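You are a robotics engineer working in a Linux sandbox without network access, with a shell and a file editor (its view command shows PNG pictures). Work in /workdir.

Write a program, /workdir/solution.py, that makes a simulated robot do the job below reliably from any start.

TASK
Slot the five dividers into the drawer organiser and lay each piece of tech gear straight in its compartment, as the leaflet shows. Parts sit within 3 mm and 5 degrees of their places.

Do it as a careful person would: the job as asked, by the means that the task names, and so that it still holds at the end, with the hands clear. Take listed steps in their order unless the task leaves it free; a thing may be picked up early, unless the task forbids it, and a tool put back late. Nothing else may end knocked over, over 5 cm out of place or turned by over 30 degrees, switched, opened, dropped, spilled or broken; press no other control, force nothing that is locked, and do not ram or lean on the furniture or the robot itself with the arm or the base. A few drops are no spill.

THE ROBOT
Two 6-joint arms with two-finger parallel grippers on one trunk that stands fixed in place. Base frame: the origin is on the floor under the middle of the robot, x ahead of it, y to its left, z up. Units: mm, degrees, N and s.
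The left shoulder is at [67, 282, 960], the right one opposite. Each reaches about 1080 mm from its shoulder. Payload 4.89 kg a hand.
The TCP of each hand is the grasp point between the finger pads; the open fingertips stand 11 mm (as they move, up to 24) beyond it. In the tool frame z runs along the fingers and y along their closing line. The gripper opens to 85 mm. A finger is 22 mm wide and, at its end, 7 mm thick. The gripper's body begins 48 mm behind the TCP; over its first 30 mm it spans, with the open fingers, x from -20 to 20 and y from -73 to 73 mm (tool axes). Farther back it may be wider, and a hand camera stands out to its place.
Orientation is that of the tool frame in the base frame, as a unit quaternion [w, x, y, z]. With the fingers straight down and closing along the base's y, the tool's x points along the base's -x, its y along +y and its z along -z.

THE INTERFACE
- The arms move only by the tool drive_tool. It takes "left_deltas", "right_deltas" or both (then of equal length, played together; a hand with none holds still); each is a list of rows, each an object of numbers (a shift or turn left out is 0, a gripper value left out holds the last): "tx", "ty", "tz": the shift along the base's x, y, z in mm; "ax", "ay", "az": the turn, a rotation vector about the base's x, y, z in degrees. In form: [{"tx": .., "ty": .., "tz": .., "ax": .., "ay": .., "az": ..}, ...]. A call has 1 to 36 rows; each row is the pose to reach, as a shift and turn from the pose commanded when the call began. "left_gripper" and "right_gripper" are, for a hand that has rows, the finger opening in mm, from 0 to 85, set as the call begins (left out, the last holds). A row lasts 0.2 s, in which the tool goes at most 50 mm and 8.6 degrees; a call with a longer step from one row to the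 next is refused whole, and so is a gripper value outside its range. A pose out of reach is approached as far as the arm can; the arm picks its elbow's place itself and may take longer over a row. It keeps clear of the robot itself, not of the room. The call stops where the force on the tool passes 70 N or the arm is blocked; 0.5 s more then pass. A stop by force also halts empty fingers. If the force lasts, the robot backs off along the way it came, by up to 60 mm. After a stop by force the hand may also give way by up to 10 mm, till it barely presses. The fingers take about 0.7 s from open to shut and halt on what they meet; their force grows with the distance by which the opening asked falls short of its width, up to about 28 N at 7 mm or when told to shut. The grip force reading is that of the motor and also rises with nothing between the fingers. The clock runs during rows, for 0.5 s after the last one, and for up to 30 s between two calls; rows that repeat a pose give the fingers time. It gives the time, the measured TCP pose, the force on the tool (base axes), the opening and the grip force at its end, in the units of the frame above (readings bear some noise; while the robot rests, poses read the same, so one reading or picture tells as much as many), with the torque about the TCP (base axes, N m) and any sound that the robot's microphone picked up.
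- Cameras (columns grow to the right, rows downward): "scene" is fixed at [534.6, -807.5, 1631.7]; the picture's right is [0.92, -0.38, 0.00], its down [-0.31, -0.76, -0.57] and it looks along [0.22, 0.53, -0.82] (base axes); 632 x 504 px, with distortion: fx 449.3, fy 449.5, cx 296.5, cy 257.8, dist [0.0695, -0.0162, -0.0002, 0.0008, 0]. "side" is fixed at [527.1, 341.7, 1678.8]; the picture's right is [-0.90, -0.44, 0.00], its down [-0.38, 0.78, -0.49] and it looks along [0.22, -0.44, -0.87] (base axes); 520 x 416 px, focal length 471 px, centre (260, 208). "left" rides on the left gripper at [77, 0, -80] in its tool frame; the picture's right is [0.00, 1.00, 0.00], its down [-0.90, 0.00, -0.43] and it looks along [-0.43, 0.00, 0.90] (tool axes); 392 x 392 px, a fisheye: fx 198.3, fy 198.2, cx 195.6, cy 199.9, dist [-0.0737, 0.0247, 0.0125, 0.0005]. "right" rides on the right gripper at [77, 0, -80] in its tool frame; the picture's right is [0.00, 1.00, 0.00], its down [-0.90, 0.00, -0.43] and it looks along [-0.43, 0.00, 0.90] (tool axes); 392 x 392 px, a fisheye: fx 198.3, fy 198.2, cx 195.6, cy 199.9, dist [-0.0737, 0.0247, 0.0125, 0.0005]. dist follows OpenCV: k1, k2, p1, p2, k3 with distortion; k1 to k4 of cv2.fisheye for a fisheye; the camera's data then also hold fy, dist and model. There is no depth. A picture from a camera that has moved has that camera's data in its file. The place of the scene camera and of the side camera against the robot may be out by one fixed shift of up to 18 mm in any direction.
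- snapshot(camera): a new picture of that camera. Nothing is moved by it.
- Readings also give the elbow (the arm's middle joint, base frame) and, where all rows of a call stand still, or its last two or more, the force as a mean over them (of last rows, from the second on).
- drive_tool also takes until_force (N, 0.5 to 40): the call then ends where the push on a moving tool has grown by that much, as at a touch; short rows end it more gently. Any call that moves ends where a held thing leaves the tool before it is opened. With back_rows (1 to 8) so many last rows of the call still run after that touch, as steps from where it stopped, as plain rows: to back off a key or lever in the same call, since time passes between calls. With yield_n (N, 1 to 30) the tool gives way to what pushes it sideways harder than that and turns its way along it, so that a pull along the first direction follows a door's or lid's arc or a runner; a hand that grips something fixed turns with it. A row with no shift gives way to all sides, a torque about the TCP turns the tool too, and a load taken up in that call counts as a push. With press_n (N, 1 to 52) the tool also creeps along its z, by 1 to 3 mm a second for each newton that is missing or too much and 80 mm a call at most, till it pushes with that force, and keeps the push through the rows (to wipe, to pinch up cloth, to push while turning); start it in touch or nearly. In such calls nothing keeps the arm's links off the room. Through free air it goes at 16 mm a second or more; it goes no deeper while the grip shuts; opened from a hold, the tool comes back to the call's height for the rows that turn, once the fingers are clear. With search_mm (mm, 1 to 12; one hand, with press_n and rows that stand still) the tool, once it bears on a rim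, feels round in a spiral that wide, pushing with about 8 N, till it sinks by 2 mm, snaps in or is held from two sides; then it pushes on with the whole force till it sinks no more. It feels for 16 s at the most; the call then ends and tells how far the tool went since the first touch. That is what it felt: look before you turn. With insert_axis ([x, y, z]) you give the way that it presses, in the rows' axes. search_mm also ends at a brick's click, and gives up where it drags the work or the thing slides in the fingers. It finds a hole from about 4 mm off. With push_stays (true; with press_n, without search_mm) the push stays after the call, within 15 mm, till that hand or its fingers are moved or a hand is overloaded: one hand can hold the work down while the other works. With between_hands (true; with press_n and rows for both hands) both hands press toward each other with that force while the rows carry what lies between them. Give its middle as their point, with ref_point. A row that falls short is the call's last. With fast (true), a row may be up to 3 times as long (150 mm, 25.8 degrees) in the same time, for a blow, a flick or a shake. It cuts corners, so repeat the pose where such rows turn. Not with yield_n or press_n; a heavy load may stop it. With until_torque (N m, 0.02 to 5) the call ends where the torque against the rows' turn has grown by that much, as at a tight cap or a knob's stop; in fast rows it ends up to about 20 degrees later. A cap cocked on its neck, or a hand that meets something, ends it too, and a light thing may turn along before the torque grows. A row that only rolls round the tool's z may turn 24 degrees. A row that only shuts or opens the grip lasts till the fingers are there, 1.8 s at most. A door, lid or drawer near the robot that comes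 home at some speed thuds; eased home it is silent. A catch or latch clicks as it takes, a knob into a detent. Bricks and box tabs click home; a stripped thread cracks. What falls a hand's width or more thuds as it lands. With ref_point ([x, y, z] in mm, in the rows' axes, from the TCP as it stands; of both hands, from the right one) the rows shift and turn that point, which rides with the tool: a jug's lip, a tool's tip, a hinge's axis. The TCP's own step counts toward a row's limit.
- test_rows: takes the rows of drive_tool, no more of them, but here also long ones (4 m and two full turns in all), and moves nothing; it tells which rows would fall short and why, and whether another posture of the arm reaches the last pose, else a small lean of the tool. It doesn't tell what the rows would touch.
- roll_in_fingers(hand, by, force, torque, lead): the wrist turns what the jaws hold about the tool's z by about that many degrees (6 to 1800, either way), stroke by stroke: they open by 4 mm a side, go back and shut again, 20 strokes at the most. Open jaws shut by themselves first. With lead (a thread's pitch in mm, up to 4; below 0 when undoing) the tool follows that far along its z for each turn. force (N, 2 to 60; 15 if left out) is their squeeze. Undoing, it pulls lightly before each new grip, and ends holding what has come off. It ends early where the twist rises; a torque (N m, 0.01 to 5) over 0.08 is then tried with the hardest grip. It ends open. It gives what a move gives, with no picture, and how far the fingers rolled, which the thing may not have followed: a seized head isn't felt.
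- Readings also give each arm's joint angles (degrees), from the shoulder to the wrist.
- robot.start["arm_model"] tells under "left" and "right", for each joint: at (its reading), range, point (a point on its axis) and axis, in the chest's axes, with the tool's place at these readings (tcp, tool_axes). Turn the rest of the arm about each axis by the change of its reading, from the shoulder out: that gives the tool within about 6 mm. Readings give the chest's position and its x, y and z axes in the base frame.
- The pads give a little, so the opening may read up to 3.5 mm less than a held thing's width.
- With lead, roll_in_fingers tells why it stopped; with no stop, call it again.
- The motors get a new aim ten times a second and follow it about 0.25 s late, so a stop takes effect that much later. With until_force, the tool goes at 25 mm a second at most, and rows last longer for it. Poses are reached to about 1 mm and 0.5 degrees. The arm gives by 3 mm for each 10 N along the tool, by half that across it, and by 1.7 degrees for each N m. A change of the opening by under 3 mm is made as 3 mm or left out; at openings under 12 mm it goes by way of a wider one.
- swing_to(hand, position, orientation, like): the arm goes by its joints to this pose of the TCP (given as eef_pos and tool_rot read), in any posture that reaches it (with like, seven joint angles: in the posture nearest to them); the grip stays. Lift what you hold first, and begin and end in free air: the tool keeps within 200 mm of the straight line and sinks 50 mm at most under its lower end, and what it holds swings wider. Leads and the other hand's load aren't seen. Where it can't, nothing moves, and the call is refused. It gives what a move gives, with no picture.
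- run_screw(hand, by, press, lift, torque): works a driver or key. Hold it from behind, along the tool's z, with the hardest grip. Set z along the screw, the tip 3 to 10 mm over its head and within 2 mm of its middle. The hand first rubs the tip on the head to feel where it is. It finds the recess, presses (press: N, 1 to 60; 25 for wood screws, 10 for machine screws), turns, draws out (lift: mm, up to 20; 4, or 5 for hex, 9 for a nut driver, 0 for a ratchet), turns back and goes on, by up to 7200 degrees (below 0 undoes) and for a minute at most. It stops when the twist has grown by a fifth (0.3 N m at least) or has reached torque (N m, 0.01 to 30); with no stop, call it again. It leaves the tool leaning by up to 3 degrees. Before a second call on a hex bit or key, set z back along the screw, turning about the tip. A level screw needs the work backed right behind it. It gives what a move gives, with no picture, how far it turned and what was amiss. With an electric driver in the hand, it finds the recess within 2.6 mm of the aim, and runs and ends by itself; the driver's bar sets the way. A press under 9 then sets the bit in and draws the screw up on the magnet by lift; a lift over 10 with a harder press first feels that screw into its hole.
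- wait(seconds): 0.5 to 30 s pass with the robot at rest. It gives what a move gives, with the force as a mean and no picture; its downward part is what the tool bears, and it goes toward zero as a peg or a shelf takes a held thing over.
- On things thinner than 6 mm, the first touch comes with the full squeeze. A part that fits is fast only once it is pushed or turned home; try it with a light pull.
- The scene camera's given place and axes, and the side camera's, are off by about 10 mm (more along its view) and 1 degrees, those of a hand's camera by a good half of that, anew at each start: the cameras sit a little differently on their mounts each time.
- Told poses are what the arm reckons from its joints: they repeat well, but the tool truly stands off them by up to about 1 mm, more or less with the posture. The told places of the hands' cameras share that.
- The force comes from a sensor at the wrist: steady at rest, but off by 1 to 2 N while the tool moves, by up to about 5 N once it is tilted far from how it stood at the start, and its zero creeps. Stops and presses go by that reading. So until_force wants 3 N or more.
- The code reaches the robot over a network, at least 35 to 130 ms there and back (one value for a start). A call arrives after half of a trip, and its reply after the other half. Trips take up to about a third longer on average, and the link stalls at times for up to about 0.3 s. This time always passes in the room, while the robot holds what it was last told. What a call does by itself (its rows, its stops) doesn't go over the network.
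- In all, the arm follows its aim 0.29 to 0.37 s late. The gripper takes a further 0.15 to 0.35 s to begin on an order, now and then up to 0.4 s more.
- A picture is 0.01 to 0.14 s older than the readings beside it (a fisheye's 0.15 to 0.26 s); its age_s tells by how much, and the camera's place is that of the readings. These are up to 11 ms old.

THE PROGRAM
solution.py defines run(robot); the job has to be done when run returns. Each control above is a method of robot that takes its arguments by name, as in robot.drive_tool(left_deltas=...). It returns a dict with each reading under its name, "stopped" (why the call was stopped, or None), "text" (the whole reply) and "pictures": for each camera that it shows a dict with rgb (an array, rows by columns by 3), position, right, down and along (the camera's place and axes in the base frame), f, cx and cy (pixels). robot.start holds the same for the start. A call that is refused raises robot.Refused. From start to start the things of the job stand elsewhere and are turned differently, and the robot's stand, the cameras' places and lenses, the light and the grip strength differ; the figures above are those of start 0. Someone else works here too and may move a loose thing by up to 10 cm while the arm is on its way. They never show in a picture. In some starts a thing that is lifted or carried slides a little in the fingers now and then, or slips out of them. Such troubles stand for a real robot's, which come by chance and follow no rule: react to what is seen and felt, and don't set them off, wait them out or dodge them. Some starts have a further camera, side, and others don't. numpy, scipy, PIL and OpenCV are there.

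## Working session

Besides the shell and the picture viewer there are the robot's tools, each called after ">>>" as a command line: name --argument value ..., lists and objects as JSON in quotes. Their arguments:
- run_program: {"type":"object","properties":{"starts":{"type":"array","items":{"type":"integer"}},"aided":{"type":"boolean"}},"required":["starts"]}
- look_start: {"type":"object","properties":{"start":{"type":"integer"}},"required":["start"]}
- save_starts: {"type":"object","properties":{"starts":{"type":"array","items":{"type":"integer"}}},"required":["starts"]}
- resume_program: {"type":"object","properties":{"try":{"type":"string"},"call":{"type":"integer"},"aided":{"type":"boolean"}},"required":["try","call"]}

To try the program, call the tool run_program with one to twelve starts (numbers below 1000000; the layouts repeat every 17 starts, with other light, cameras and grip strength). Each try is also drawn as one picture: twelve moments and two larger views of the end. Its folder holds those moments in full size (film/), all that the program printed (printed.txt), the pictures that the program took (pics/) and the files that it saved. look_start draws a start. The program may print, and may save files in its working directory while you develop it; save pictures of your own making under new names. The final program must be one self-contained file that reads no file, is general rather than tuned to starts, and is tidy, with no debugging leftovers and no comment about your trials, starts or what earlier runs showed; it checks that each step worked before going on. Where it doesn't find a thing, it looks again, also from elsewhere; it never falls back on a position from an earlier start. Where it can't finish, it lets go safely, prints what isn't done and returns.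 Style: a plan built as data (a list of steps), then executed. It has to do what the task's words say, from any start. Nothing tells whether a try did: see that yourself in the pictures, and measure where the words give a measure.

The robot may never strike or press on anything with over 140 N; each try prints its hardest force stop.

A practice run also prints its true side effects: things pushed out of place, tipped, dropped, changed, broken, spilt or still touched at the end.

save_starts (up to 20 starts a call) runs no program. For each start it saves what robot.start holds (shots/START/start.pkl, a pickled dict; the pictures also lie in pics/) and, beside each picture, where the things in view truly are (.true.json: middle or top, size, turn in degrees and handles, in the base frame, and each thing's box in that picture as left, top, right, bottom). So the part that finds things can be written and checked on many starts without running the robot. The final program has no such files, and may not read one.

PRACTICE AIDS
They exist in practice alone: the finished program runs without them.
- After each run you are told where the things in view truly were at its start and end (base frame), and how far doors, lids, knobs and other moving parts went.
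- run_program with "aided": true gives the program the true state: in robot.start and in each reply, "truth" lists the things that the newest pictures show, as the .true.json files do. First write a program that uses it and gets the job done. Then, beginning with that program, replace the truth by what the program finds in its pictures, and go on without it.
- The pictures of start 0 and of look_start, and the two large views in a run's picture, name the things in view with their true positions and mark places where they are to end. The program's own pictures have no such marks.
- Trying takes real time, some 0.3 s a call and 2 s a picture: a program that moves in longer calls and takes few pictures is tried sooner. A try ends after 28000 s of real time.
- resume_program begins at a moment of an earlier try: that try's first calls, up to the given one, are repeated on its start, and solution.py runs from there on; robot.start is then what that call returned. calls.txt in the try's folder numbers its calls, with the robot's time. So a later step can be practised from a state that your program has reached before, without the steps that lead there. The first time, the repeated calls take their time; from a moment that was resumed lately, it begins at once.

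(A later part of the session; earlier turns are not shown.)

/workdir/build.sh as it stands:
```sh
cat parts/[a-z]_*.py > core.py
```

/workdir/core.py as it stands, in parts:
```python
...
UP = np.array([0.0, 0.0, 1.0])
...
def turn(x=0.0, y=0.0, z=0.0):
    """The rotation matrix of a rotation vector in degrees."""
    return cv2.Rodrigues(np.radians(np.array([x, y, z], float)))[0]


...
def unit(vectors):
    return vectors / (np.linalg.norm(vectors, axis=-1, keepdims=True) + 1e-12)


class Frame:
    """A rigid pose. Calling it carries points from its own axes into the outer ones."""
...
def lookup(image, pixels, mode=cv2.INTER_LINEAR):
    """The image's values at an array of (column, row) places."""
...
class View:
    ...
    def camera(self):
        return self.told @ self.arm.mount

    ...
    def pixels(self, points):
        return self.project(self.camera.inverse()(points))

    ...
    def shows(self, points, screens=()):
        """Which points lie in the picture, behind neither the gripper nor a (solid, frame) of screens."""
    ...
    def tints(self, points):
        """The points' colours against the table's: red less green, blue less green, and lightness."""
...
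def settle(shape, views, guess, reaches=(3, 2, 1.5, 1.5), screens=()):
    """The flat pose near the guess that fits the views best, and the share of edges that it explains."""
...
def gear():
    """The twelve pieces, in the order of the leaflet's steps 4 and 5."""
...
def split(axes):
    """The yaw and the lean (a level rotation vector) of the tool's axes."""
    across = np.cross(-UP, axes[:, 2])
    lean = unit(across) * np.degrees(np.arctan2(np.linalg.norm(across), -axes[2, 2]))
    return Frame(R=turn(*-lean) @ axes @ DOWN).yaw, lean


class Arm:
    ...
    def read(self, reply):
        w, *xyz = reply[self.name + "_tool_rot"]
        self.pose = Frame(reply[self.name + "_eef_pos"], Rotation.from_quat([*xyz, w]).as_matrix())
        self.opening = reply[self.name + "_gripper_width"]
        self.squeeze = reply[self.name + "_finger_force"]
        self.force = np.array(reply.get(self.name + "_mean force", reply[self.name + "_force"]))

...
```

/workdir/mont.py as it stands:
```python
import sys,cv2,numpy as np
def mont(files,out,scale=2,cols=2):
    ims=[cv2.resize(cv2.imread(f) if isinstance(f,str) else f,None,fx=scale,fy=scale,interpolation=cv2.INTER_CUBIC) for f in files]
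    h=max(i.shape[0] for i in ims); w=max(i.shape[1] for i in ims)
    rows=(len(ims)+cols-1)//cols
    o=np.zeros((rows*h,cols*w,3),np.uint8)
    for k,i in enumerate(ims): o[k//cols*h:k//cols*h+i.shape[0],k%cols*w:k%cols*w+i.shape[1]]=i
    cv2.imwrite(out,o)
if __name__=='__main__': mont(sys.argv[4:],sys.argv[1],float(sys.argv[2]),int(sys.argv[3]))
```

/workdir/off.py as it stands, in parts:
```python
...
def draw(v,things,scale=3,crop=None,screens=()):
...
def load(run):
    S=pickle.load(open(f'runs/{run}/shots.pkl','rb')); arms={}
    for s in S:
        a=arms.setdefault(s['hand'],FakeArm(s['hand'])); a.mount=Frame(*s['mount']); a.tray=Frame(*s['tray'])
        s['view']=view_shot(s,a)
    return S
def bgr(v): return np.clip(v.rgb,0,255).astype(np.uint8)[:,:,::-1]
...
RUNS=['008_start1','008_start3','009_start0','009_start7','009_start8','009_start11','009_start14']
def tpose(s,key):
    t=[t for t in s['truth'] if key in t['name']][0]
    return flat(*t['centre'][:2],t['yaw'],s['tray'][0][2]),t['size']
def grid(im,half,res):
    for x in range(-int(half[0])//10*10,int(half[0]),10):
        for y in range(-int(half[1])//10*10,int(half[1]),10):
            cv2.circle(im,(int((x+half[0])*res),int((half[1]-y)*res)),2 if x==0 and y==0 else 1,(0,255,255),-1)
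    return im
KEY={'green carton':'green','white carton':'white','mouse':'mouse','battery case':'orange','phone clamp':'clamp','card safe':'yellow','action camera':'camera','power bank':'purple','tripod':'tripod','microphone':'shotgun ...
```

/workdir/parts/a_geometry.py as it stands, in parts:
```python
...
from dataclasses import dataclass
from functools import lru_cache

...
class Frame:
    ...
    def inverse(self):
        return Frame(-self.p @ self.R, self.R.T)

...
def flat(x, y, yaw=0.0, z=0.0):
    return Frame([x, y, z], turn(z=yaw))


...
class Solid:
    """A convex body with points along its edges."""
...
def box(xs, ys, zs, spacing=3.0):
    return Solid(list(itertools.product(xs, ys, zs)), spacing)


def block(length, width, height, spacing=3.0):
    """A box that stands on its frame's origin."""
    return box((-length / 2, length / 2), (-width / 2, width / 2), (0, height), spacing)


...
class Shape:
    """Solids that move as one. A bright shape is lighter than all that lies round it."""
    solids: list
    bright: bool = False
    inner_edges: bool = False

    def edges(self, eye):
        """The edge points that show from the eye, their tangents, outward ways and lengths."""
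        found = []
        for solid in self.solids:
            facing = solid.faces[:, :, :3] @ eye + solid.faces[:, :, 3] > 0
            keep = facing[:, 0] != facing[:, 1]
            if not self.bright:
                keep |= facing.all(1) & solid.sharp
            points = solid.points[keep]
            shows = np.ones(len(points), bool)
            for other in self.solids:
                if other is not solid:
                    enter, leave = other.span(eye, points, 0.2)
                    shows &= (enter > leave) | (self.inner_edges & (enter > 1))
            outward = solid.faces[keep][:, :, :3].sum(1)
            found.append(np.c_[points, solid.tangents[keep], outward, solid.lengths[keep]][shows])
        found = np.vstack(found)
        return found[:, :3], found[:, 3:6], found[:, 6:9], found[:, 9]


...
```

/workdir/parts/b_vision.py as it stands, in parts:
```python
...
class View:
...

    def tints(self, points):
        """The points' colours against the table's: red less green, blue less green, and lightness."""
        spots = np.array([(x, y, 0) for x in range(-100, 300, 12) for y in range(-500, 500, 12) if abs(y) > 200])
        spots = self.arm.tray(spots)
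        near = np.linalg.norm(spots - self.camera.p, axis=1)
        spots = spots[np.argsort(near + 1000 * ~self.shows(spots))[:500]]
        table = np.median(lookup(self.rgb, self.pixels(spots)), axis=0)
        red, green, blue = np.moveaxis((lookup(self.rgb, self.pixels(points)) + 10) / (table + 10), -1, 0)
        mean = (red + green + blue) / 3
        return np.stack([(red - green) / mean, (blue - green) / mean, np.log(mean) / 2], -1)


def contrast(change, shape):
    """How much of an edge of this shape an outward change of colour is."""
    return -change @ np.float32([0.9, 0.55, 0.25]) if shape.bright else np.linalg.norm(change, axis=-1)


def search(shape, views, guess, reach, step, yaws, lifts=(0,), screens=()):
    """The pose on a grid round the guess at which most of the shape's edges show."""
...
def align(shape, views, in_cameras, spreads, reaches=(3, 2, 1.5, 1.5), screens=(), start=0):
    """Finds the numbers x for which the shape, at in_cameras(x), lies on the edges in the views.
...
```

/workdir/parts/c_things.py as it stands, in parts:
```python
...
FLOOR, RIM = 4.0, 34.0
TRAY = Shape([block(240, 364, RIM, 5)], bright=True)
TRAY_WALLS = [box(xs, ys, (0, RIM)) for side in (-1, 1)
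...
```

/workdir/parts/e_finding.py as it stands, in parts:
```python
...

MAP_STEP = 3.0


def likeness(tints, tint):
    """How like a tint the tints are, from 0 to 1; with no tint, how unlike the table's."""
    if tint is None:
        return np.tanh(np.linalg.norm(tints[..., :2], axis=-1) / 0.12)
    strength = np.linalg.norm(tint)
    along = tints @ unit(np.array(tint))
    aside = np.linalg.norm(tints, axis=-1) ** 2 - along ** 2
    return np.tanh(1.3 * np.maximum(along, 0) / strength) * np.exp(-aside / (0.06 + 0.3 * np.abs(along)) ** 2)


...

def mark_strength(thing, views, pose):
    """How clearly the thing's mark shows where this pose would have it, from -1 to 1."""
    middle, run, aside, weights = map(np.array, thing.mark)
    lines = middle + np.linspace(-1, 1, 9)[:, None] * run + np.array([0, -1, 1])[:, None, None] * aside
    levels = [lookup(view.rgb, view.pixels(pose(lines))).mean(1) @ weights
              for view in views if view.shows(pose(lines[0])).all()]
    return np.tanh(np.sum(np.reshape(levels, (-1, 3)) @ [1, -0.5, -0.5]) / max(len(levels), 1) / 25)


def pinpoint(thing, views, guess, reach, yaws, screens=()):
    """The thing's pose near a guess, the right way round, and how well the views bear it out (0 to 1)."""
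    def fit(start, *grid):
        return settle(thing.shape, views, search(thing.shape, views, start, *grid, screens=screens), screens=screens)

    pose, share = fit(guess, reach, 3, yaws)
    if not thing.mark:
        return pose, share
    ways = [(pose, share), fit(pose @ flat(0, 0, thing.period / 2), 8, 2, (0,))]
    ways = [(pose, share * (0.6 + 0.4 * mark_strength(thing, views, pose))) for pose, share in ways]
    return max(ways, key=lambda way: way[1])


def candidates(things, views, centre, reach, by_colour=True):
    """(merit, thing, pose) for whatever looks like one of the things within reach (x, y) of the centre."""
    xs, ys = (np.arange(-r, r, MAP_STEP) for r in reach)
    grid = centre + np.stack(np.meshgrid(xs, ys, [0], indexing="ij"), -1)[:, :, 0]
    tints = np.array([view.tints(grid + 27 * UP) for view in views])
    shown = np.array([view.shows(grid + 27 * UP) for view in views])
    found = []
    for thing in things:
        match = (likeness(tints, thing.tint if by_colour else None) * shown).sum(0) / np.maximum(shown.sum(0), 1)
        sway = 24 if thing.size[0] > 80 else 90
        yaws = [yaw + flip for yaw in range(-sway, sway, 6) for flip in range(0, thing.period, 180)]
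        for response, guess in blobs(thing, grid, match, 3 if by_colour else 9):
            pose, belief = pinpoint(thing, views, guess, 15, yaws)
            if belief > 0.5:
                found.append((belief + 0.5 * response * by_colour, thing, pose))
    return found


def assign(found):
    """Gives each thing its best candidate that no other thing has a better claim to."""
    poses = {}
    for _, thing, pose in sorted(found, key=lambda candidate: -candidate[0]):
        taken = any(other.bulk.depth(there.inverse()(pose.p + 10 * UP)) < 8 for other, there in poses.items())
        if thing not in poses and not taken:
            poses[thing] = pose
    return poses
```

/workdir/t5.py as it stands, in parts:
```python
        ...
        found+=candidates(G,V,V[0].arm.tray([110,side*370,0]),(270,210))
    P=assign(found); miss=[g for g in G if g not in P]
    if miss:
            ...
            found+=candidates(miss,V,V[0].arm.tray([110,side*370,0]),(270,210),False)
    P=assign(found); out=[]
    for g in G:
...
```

View /workdir/v/a.png

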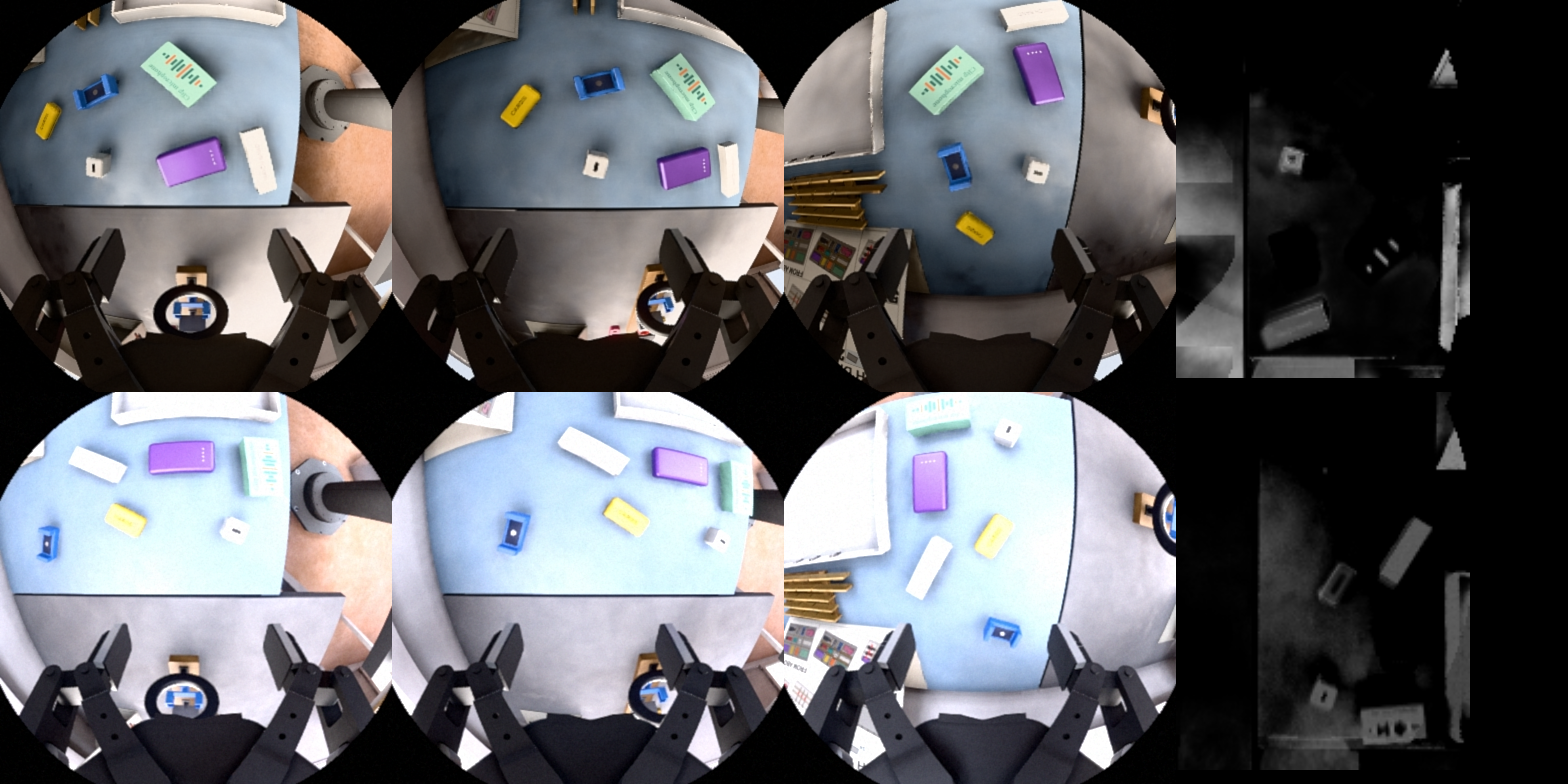

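```bash
cd /workdir; python3 - <<'E'
s=open('parts/e_finding.py').read()
old=s[s.index('MAP_STEP'):s.index('def mark_strength')]
new='''class Map:
    """What the views show, from above, of a level rectangle round a centre."""
    STEP, YAWS = 3.0, range(0, 180, 10)

    def __init__(self, views, centre, reach, height):
        xs, ys = (np.arange(-r, r, self.STEP) for r in reach)
        self.grid = centre + np.stack(np.meshgrid(xs, ys, [0], indexing="ij"), -1)[:, :, 0]
        points = self.grid + height * UP
        shown = np.array([view.shows(points) for view in views], np.float32)
        self.weights = shown / np.maximum(shown.sum(0), 1)
        self.tints = np.array([view.tints(points) for view in views])
        colours = np.array([lookup(cv2.GaussianBlur(view.rgb, (0, 0), 0.8), view.pixels(points)) for view in views])
        dx, dy = np.gradient(colours, axis=(1, 2))
        slopes = [np.linalg.norm(dx * np.cos(a) + dy * np.sin(a), axis=-1) for a in np.radians(self.YAWS)]
        clear = np.tanh(np.maximum(slopes - np.roll(slopes, 9, 0), 0) / 10)
        self.edges = [cv2.dilate((way * self.weights).sum(0), np.ones((2, 2))) for way in clear]

    def likeness(self, tint):
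        """How like a tint each cell is, from 0 to 1."""
        along = self.tints @ unit(np.array(tint))
        aside = np.linalg.norm(self.tints, axis=-1) ** 2 - along ** 2
        strength = np.tanh(1.3 * np.maximum(along, 0) / np.linalg.norm(tint))
        return (strength * np.exp(-aside / (0.06 + 0.35 * np.abs(along)) ** 2) * self.weights).sum(0)

    def blobs(self, thing):
        """The likeliest poses of the thing, by the colour and the four edges of its top, with their merits."""
        def mean(layer, area):
            return cv2.filter2D(layer, -1, area / area.sum())

        offsets = np.moveaxis(np.mgrid[-22:23, -22:23], 0, -1) * self.STEP
        match, merits = self.likeness(thing.tint), []
        for k, yaw in enumerate(self.YAWS):
            local = offsets @ turn(z=yaw)[:2, :2]
            beyond = np.concatenate([local, -local], -1) - np.tile(thing.size[:2], 2) / 2
            gap, side = beyond.max(-1), beyond.argmax(-1)
            edges = [mean(self.edges[(k + 9 * n) % 18], (np.abs(gap + 0.5) < 1.8) & (side == n)) for n in range(4)]
            colour = mean(match, gap < -3) - mean(match, (gap > 8) & (gap < 17))
            merits.append((colour + np.min(edges, 0) + np.mean(edges, 0)) / 3)
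        best, which = np.max(merits, 0), np.argmax(merits, 0)
        peaks = np.argwhere((best == cv2.dilate(best, np.ones((17, 17)))) & (best > 0.6 * best.max()))
        peaks = sorted(map(tuple, peaks), key=lambda peak: -best[peak])[:4]
        return [(best[peak], Frame(self.grid[peak], turn(z=self.YAWS[which[peak]]))) for peak in peaks]


'''
s=s.replace(old,new)
old=s[s.index('def candidates'):s.index('def assign')]
new='''def candidates(things, views, centre, reach):
    """(merit, thing, pose) for whatever looks like one of the things within reach (x, y) of the centre."""
    low, high = (Map(views, centre, reach, height) for height in (21, 36))
    found = []
    for thing in things:
        sway = 18 if thing.size[0] > 80 else 90
        yaws = [yaw + flip for yaw in range(-sway, sway + 1, 6) for flip in range(0, thing.period, 180)]
        for merit, guess in (high if thing.size[2] > 32 else low).blobs(thing):
            if merit > 0.15:
                pose, belief = pinpoint(thing, views, guess, 12, yaws)
                if belief > 0.5:
                    found.append((belief + merit, thing, pose))
    return found


'''
s=s.replace(old,new)
open('parts/e_finding.py','w').write(s)
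s=open('t5.py').read()
s=s[:s.index("    P=assign(found); miss")]+s[s.index("    P=assign(found); out=[]"):]
open('t5.py','w').write(s)
E
sh build.sh; python3 t5.py
```

```text
008_start1 14 green [1.25, 1.22] white [1.38, 1.29] ERR824,32 mouse[1.46] batter[1.83, 1.45] charge[1.27, 1.13]@669,172,156 phone [1.34, 1.04] card s[1.72, 1.35] earbud[1.37]@630,-665,30 action[1.45] power [1.65] tripod[1.55, 1.11] microp[1.57]
008_start3 14 green [1.81, 1.02] white [1.73, 1.46] mouse[1.54] batter[1.9, 1.32] charge[1.76, 1.3]@663,201,-132 phone [1.51, 1.1] card s[1.79, 1.4] earbud[1.68, 1.02]@753,-680,116 action[1.62] power [1.71, 1.07] tripod[1.54] microp[1.63, 1.0]
009_start0 15 green [1.69, 1.1] white [1.49, 1.37] mouse[1.5] batter[1.88, 1.3] charge[1.6, 1.13]@887,201,77 phone [1.57, 1.16] card s[1.72, 1.48] earbud[1.53]@692,-586,41 action[1.41] power [1.77] tripod[1.51, 1.3] microp[1.55]
009_start7 14 green [1.77, 0.98] white [1.85, 1.43] mouse[1.44] batter[1.68, 1.25] charge[1.73, 1.14]@690,64,148 phone [1.41, 1.03] card s[1.89, 1.43] earbud[1.34]@950,-483,173 action[1.17] ERR4,3 power [1.57] tripod[1.46, 1.08] microp[1.59]
009_start8 14 green [1.78, 1.0] white [1.63, 1.29] mouse[1.43] batter[1.85, 1.4] charge[1.73, 1.18]@757,111,27 phone [1.53, 1.05] card s[1.86, 1.4] earbud[1.65, 1.18]@763,-478,51 action[1.47] power [1.6] tripod[1.58, 1.21] microp[1.71]
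009_start11 15 green [1.62, 1.18] white [1.74, 1.23] mouse[1.47] batter[1.86, 1.39] charge[1.82, 1.19]@810,176,99 phone [1.2, 1.08] ERR500,-90 card s[1.8, 1.36] earbud[1.67]@720,-360,-80 action[1.5] power [1.66, 1.16] tripod[1.65, 1.0] microp[1.64]
009_start14 13 green [1.79] white [1.89, 1.38] mouse[1.53] batter[1.87, 1.43] charge[1.77, 1.09]@774,170,-134 phone [1.55, 1.02] card s[1.84, 1.39] earbud[1.64]@930,-580,12 action[1.42] power [1.64] tripod[1.57] microp[1.65]
```

```bash
cd /workdir; cat > t6.py <<'E'
from off import *
G={g.name:g for g in gear()}; ims=[]
for r,n in (('008_start1','white carton'),('009_start11','phone clamp'),('009_start7','action camera')):
    S=load(r); found=[]
    for hand,side in (('right',-1),('left',1)):
        V=[s['view'] for s in S if s['hand']==hand and s['tag']=='survey']
        found+=[(m,p,V) for m,th,p in candidates([G[n]],V,V[0].arm.tray([110,side*370,0]),(270,210))]
    found.sort(key=lambda t:-t[0])
    f,_=tpose(S[0],KEY[n]); V=[s['view'] for s in S if s['hand']==('left' if f.p[1]>-200 else 'right') and s['tag']=='survey']
    print(r,n,[(round(m,2),p.p[:2].round().tolist(),round(p.yaw),round(settle(G[n].shape,V,p)[1],2)) for m,p,V in found],f.p,f.yaw,settle(G[n].shape,V,f)[1])
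    print([(round(m,2),p.p[:2].round().tolist(),round(p.yaw)) for m,p in Map(V,V[0].arm.tray([110,V[0].arm.name=='left' and 370 or -370,0]),(270,210),36 if G[n].size[2]>32 else 21).blobs(G[n])])
    m,p,V0=found[0]; v=min(V0,key=lambda v:np.linalg.norm(v.camera.p-p.p)); ims.append(draw(v,[(G[n].shape,p)],4,(p.p,40)))
    ims+=[draw(v,[(G[n].shape,f)],4,(f.p,40)) for v in V]
mont(ims,'v/a.png',1,4)
E
python3 t6.py
```

```text
008_start1 white carton [(np.float64(1.38), [775.0, -765.0], 0, np.float64(0.71)), (np.float64(1.29), [873.0, 54.0], 148, np.float64(0.73)), (np.float64(1.13), [939.0, -351.0], 89, np.float64(0.61)), (np.float64(1.07), [840.0, -793.0], 106, np.float64(0.52)), (np.float64(1.04), [739.0, 71.0], 1, np.float64(0.62))] [875.  53. 739.] -32.0 0.7072776203455869
[(np.float64(0.56), [873.0, 55.0], 150), (np.float64(0.45), [744.0, 64.0], 0), (np.float64(0.44), [666.0, 82.0], 100), (np.float64(0.4), [1011.0, -32.0], 90)]
009_start11 phone clamp [(np.float64(1.2), [938.0, -249.0], -2, np.float64(0.61)), (np.float64(1.08), [1027.0, 243.0], 86, np.float64(0.72)), (np.float64(1.06), [728.0, -458.0], 136, np.float64(0.57)), (np.float64(1.02), [705.0, -566.0], 170, np.float64(0.52))] [1030.   243.   739.8] -92.0 0.7167592371669838
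[(np.float64(0.58), [1011.0, 246.0], 90), (np.float64(0.54), [924.0, 219.0], 70), (np.float64(0.53), [747.0, 498.0], 0), (np.float64(0.42), [684.0, 186.0], 20)]
009_start7 action camera [(np.float64(1.17), [967.0, -540.0], -168, np.float64(0.58))] [ 969.  -543.   739.8] -171.0 0.6093400247468713
[(np.float64(0.6), [972.0, -545.0], 20), (np.float64(0.59), [642.0, -473.0], 30), (np.float64(0.51), [717.0, -695.0], 80), (np.float64(0.5), [786.0, -686.0], 20)]
```

View /workdir/v/a.png

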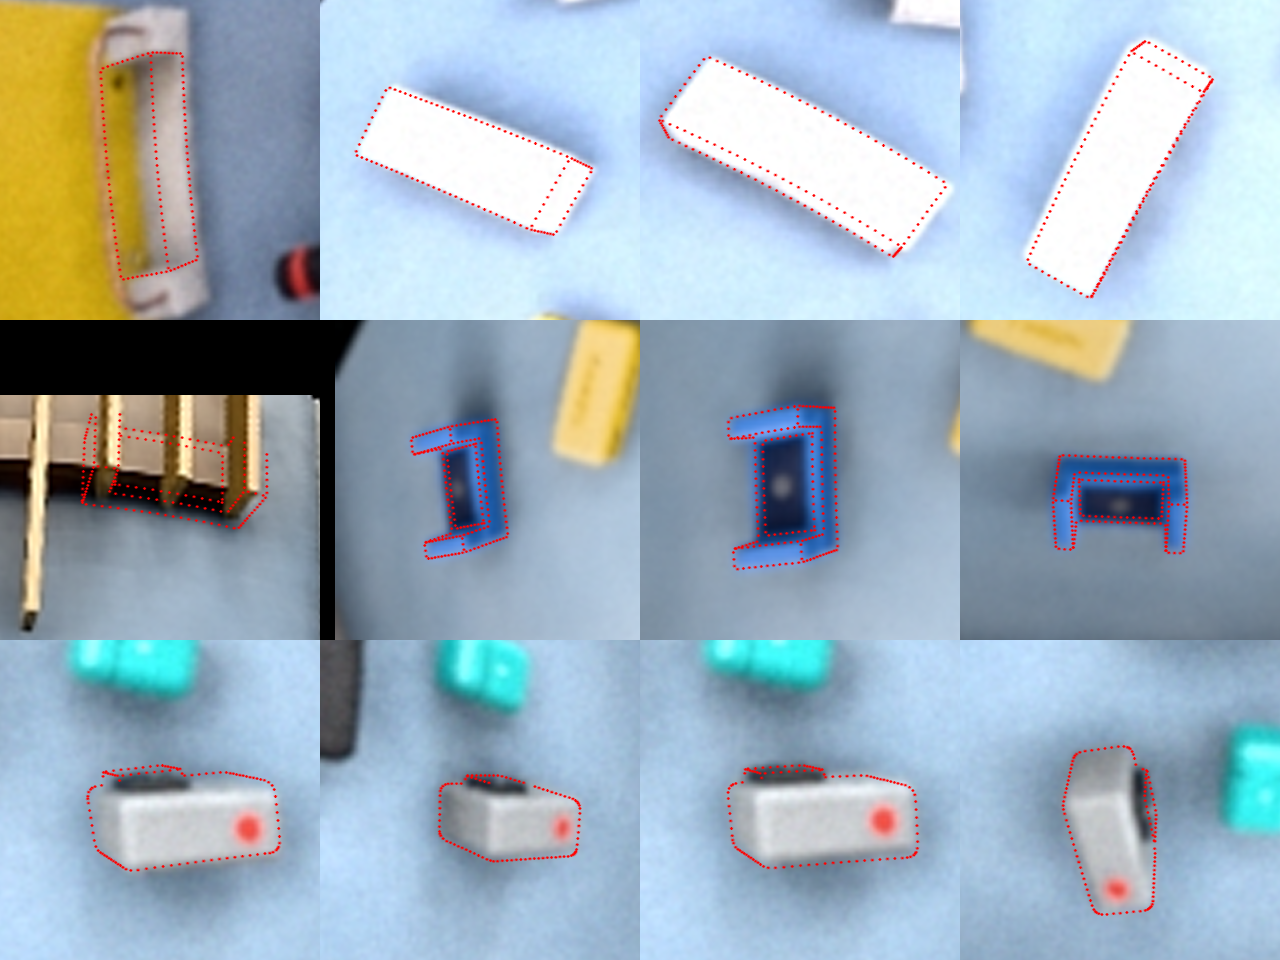

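```bash
cd /workdir; python3 - <<'E'
s=open('parts/b_vision.py').read()
old=s[s.index('    def tints('):s.index('def contrast')]
new='''    @cached_property
    def table_colour(self):
        spots = self.arm.tray([(x, y, 0) for x in range(-100, 300, 12) for y in range(-500, 500, 12) if abs(y) > 200])
        remoteness = np.linalg.norm(spots - self.camera.p, axis=1) + 1000 * ~self.shows(spots)
        return np.median(lookup(self.rgb, self.pixels(spots[np.argsort(remoteness)[:500]])), axis=0)

    def tints(self, pixels):
        """The pixels' colours against the table's: red less green, blue less green, and lightness."""
        red, green, blue = np.moveaxis((lookup(self.rgb, pixels) + 10) / (self.table_colour + 10), -1, 0)
        mean = (red + green + blue) / 3
        return np.stack([(red - green) / mean, (blue - green) / mean, np.log(mean) / 2], -1)


'''
s=s.replace(old,new)
open('parts/b_vision.py','w').write(s)
s=open('parts/a_geometry.py').read()
s=s.replace("from functools import lru_cache","from functools import cached_property, lru_cache")
open('parts/a_geometry.py','w').write(s)
s=open('parts/e_finding.py').read()
old=s[s.index('    def likeness'):s.index('    def blobs')]
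s=s.replace(old,'')
s=s.replace('class Map:','''def likeness(tints, tint):
    """How like one tint the tints are, from 0 to 1."""
    along = tints @ unit(np.array(tint))
    aside = np.linalg.norm(tints, axis=-1) ** 2 - along ** 2
    strength = np.tanh(1.3 * np.maximum(along, 0) / np.linalg.norm(tint))
    return strength * np.exp(-aside / (0.06 + 0.4 * np.abs(along)) ** 2)


class Map:''')
s=s.replace("match, merits = self.likeness(thing.tint), []","match, merits = (likeness(self.tints, thing.tint) * self.weights).sum(0), []")
s=s.replace("view.tints(points) for","view.tints(view.pixels(points)) for")
old=s[s.index('def pinpoint'):s.index('def assign')]
new='''def colour_merit(thing, views, pose):
    """How far the thing's colour fills its outline, less how far other things than the table lie round it."""
    merits = []
    for view in views:
        _, pixels, normals, _ = view.edges(thing.shape, view.camera.inverse() @ pose)
        if len(pixels) > 30:
            middle = view.pixels(pose.p + thing.size[2] / 2 * UP)
            inner = view.tints(middle + (pixels - middle) * np.array([0.3, 0.55, 0.8])[:, None, None])
            outer = view.tints(middle + (pixels - middle) * 1.15 + 4 * normals)
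            merits.append(likeness(inner, thing.tint).mean() - np.tanh((outer[:, :2] ** 2).sum(1) / 0.05).mean())
    return np.mean(merits or -1)


def pinpoint(thing, views, guess, reach, yaws, screens=()):
    """The thing's pose near a guess, the right way round, and how well the views bear it out (0 to 1)."""
    def fit(start, near):
        start = search(thing.shape, views, start, near, 1.5, range(-4, 5, 2), screens=screens)
        return settle(thing.shape, views, start, screens=screens)

    pose, share = fit(search(thing.shape, views, guess, reach, 3, yaws, screens=screens), 3)
    if not thing.mark:
        return pose, share
    ways = [(pose, share), fit(pose @ flat(0, 0, thing.period / 2), 7.5)]
    ways = [(pose, share * (0.6 + 0.4 * mark_strength(thing, views, pose))) for pose, share in ways]
    return max(ways, key=lambda way: way[1])


def candidates(things, views, centre, reach):
    """(merit, thing, pose) for whatever looks like one of the things within reach (x, y) of the centre."""
    low, high = (Map(views, centre, reach, height) for height in (19, 35))
    found = []
    for thing in things:
        outline = thing.shape.edges(300 * UP)[0]
        sway = 18 if thing.size[0] > 80 else 90
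        yaws = [yaw + flip for yaw in range(-sway, sway + 1, 6) for flip in range(0, thing.period, 180)]
        for guess in (high if outline[:, 2].mean() > 27 else low).blobs(thing):
            pose, belief = pinpoint(thing, views, guess, 12, yaws)
            found.append((belief + 0.6 * colour_merit(thing, views, pose), thing, pose))
    return [candidate for candidate in found if candidate[0] > 0.55]


'''
s=s.replace(old,new)
s=s.replace("by the colour and the four edges of its top, with their merits.","by the colour and the four edges of its top.")
s=s.replace("[(best[peak], Frame(self.grid[peak], turn(z=self.YAWS[which[peak]]))) for peak in peaks]","[Frame(self.grid[peak], turn(z=self.YAWS[which[peak]])) for peak in peaks]")
s=s.replace("(best > 0.6 * best.max())","(best > max(0.25, 0.6 * best.max()))")
open('parts/e_finding.py','w').write(s)
E
sh build.sh; (python3 t5.py 008_start1 008_start3 009_start0 009_start7 > v/f1.txt & python3 t5.py 009_start8 009_start11 009_start14 > v/f2.txt; wait); cat v/f1.txt v/f2.txt
```

```text
008_start1 16 green [0.62] white [0.73, 0.58] mouse[1.23, 0.61] batter[1.42, 0.8] charge[0.88, 0.79]@669,172,156 phone [0.76] card s[1.21, 0.8] earbud[1.02]@630,-665,30 action[0.87] power [1.08] tripod[1.19] microp[1.34]
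008_start3 17 green [1.32] white [1.28, 0.74] mouse[1.22] batter[1.53, 0.8] charge[1.28, 0.83]@663,201,-132 phone [0.87] card s[1.36, 0.84] earbud[1.28]@753,-680,117 action[1.16, 0.8] power [1.28] tripod[1.25] microp[1.39]
009_start0 16 green [1.26, 0.55] white [1.02, 0.69] mouse[1.27] batter[1.49, 0.65] charge[1.05, 0.67]@887,201,-103 phone [0.91] card s[1.2, 0.97] earbud[1.17]@692,-586,42 action[0.86, 0.56] power [1.34] tripod[1.03] microp[1.33]
009_start7 15 green [1.31] white [1.38, 0.7] mouse[1.2] batter[1.13, 0.76] charge[1.36, 0.73]@690,64,-32 phone [0.81] card s[1.46, 0.87] earbud[0.97]@950,-483,173 action[0.87, 0.87] power [1.12] tripod[1.08] microp[1.33]
009_start8 17 green [1.17] white [1.18, 0.59] mouse[1.29, 0.55] batter[1.44, 0.81] charge[1.29, 0.84]@757,111,27 phone [0.88] card s[1.32, 0.78] earbud[1.25]@763,-478,51 action[1.06] power [1.06] tripod[1.26, 0.6] microp[1.45]
009_start11 17 green [1.13] white [1.31, 0.68] mouse[1.23] batter[1.48, 0.88] charge[1.44, 0.66]@810,176,99 phone [0.73] card s[1.43, 0.62] earbud[1.3]@720,-360,-80 action[0.91, 0.57] power [1.31] tripod[1.3] microp[1.44]
009_start14 15 green [1.29] white [1.45, 0.87] mouse[1.28] batter[1.41, 0.83] charge[1.36, 0.78]@774,170,-134 phone [0.93] card s[1.44, 0.82] earbud[1.26]@930,-580,12 action[1.01, 0.8] power [1.24] tripod[1.24] microp[1.37]
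```

```bash
cd /workdir
cat > t6.py <<'E'
from off import *
ims=[]
for r in ('008_start1','009_start11','009_start7'):
    S=load(r); ims+=[bgr(s['view'])[:330] for s in S if s['tag']=='rack']
mont(ims,'v/a.png',1.4,3)
E
python3 t6.py
```

```text
(no output)
```

View /workdir/v/a.png

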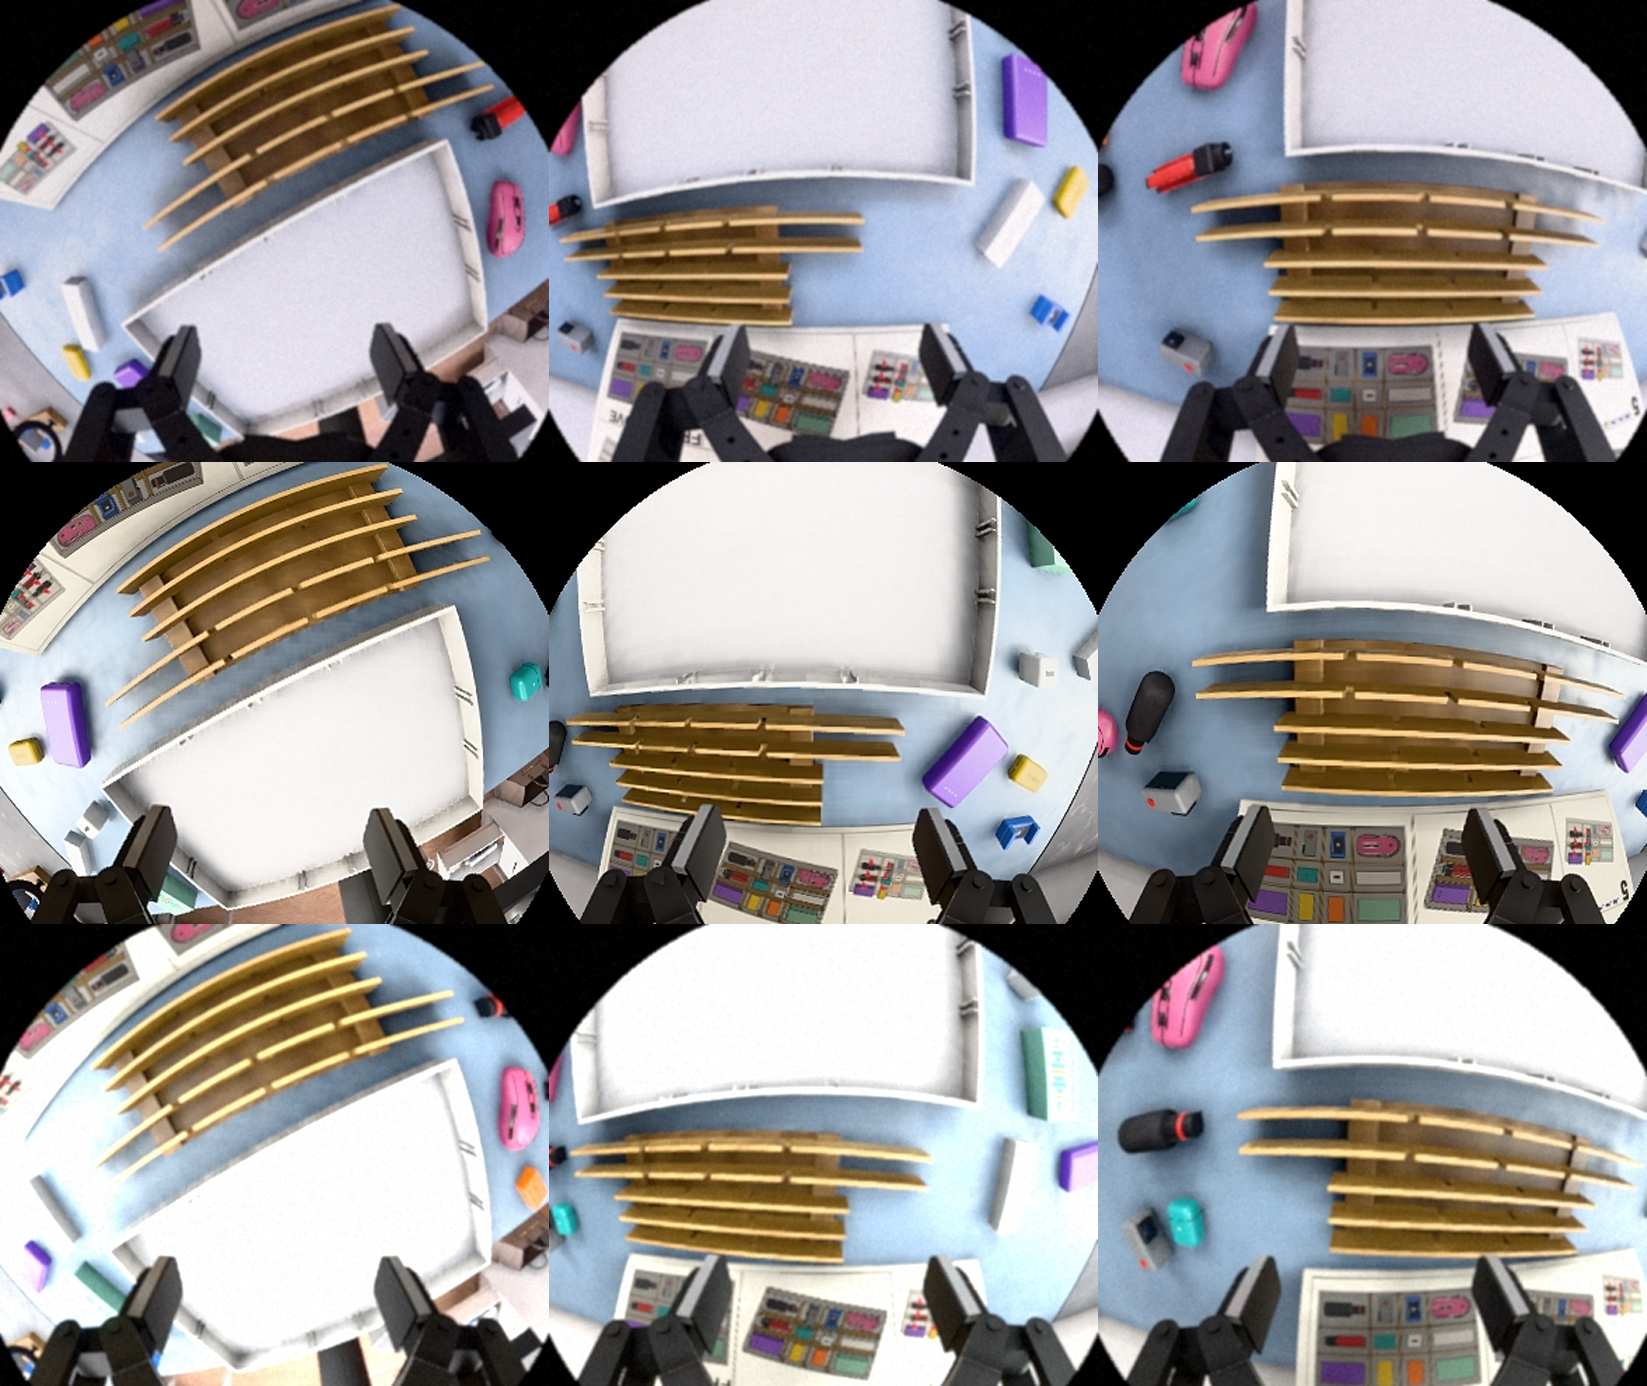

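```bash
cd /workdir; python3 - <<'E'
s=open('parts/a_geometry.py').read()
s=s.replace('''    """Solids that move as one. A bright shape is lighter than all that lies round it."""
    solids: list
    bright: bool = False''','''    """Solids that move as one. bright gives colour weights by which they outshine all that lies round them."""
    solids: list
    bright: tuple = None''')
open('parts/a_geometry.py','w').write(s)
s=open('parts/b_vision.py').read()
s=s.replace("np.float32([0.9, 0.55, 0.25])","np.float32(shape.bright)")
open('parts/b_vision.py','w').write(s)
s=open('parts/c_things.py').read()
s=s.replace("TRAY = Shape([block(240, 364, RIM, 5)], bright=True)","WHITE, WOOD = (0.9, 0.55, 0.25), (1.0, 0.3, -0.55)\nTRAY = Shape([block(240, 364, RIM, 5)], WHITE)")
open('parts/c_things.py','w').write(s)
E
sh build.sh; cat > t7.py <<'E'
from off import *
def strips(L,n,y=0,fl=4.3,sp=2):
    ends=[-L/2,*([-n-fl,-n+fl,-fl,fl,n-fl,n+fl] if L>300 else []),L/2]
    return [box(xs,(y-2,y+2),(27.95,28),sp) for xs in zip(ends[::2],ends[1::2])]
RACK=Shape([s for k,L in enumerate((354,354,230,230,230)) for s in strips(L,64,24*k,sp=4)],WOOD)
def leaflet(a,H=297):
    a=np.radians(a); return Shape([Solid([(s*np.sin(a)+t,y,s*np.cos(a)) for s in (0,H) for t in (0,1) for y in (-210,210)],6)],WHITE)
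for r in RUNS:
    S=load(r); V=[s['view'] for s in S if s['tag']=='rack']; T=V[0].arm.tray; t=time.time()
    g=search(RACK,V,T@flat(160,0,-90,4),(32,130),4,range(-12,13,2)); g,sh=settle(RACK,V,g,(4,3,2,1.5))
    f,_=tpose(S[0],'long div'); print(r,g.p.round(1),round(g.yaw,2),round(sh,2),'truth',f.p[:2],f.yaw,round(time.time()-t,1))
    # notch positions
    res=[]
    for k in (0,1):
        D=g@flat(0,24*k)
        for v in (V[0],V[2]):
            row=[]
            for n in (-64,0,64):
                xs=np.arange(n-9,n+9,.25); P=D(np.c_[xs,0*xs,0*xs+28]); b=lookup(v.rgb,v.pixels(P)).sum(1); w=np.maximum(np.percentile(b,70)-b,0)**2
                row.append((xs@w)/w.sum())
            res.append(row)
    print('   notches',np.median(res,0).round(1),end=' ')
    VV=V+[s['view'] for s in S if s['hand']=='right' and s['tag']=='survey']
    l=search(leaflet(32),V,T@flat(270,0,0),(60,150),5,range(-10,11,2)); cams=[v.camera.inverse() for v in VV]
    x,sh,n=align(leaflet(32),VV,lambda x:[c@l@flat(*x[:3])@Frame(R=turn(y=x[3])) for c in cams],(20,20,5,8),(8,6,4,3,2,1.5))
    l=l@flat(*x[:3]); print('leaflet',l.p.round(1),round(l.yaw,1),'lean',round(32+x[3],1),round(sh,2))
E
python3 t7.py
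```

```text
008_start1 [ 878.2 -285.8  743. ] -90.51 0.97 truth [ 878. -286.] -91.0 0.7
   notches [-65.1  -0.2  64.2] leaflet [1001.5 -209.5  739. ] 0.0 lean 27.0 0.9
008_start3 [ 889.9 -211.   743.3] -89.99 0.99 truth [ 890. -210.] -90.0 0.7
   notches [-65.3  -0.5  64.4] leaflet [1004.9 -212.4  739.3] -0.3 lean 25.8 0.67
009_start0 [ 889.7 -210.3  742.9] -90.03 0.98 truth [ 890. -210.] -90.0 0.6
   notches [-65.2  -0.4  64.2] leaflet [1000.  -209.6  738.9] 0.4 lean 25.8 0.5
009_start7 [ 869.  -219.3  743.8] -93.14 0.86 truth [ 869. -220.] -93.0 0.6
   notches [-63.9   0.2  64.5] leaflet [1001.8 -161.1  739.8] 0.1 lean 30.3 0.89
009_start8 [ 889.1 -209.9  743.2] -89.96 0.99 truth [ 890. -210.] -90.0 0.6
   notches [-64.9  -0.2  64.6] leaflet [1005.4 -190.7  739.2] -0.3 lean 23.7 0.56
009_start11 [ 870.2 -144.9  743.8] -91.81 0.98 truth [ 870. -146.] -92.0 0.6
   notches [-65.2  -0.9  64. ] leaflet [1002.5  -96.2  739.8] 0.1 lean 32.2 0.85
009_start14 [ 885.8 -241.9  743.2] -90.43 0.98 truth [ 887. -242.] -90.0 0.6
   notches [-64.8  -0.5  64.5] leaflet [1001.6 -208.2  739.2] -0.3 lean 22.2 0.28
```

```bash
cd /workdir; cat > t8.py <<'E'
from off import *
def leaflet(a,H=297,W=210):
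    a=np.radians(a); return Shape([Solid([(s*np.sin(a)+t,y,s*np.cos(a)) for s in (0,H) for t in (0,1) for y in (-W,W)],6)],WHITE)
ims=[]
S=load('009_start14'); f=flat(1001.6,-212,0,739.5)
for s in S:
    if s['tag']=='survey' and abs(split(s['R'])[0])<10 or s['tag']=='rack' and abs(split(s['R'])[0])<10: ims.append(draw(s['view'],[(leaflet(22),f),(leaflet(28),f),(leaflet(34),f)],2)[250:700])
mont(ims,'v/a.png',1,2)
E
python3 t8.py
```

```text
(no output)
```

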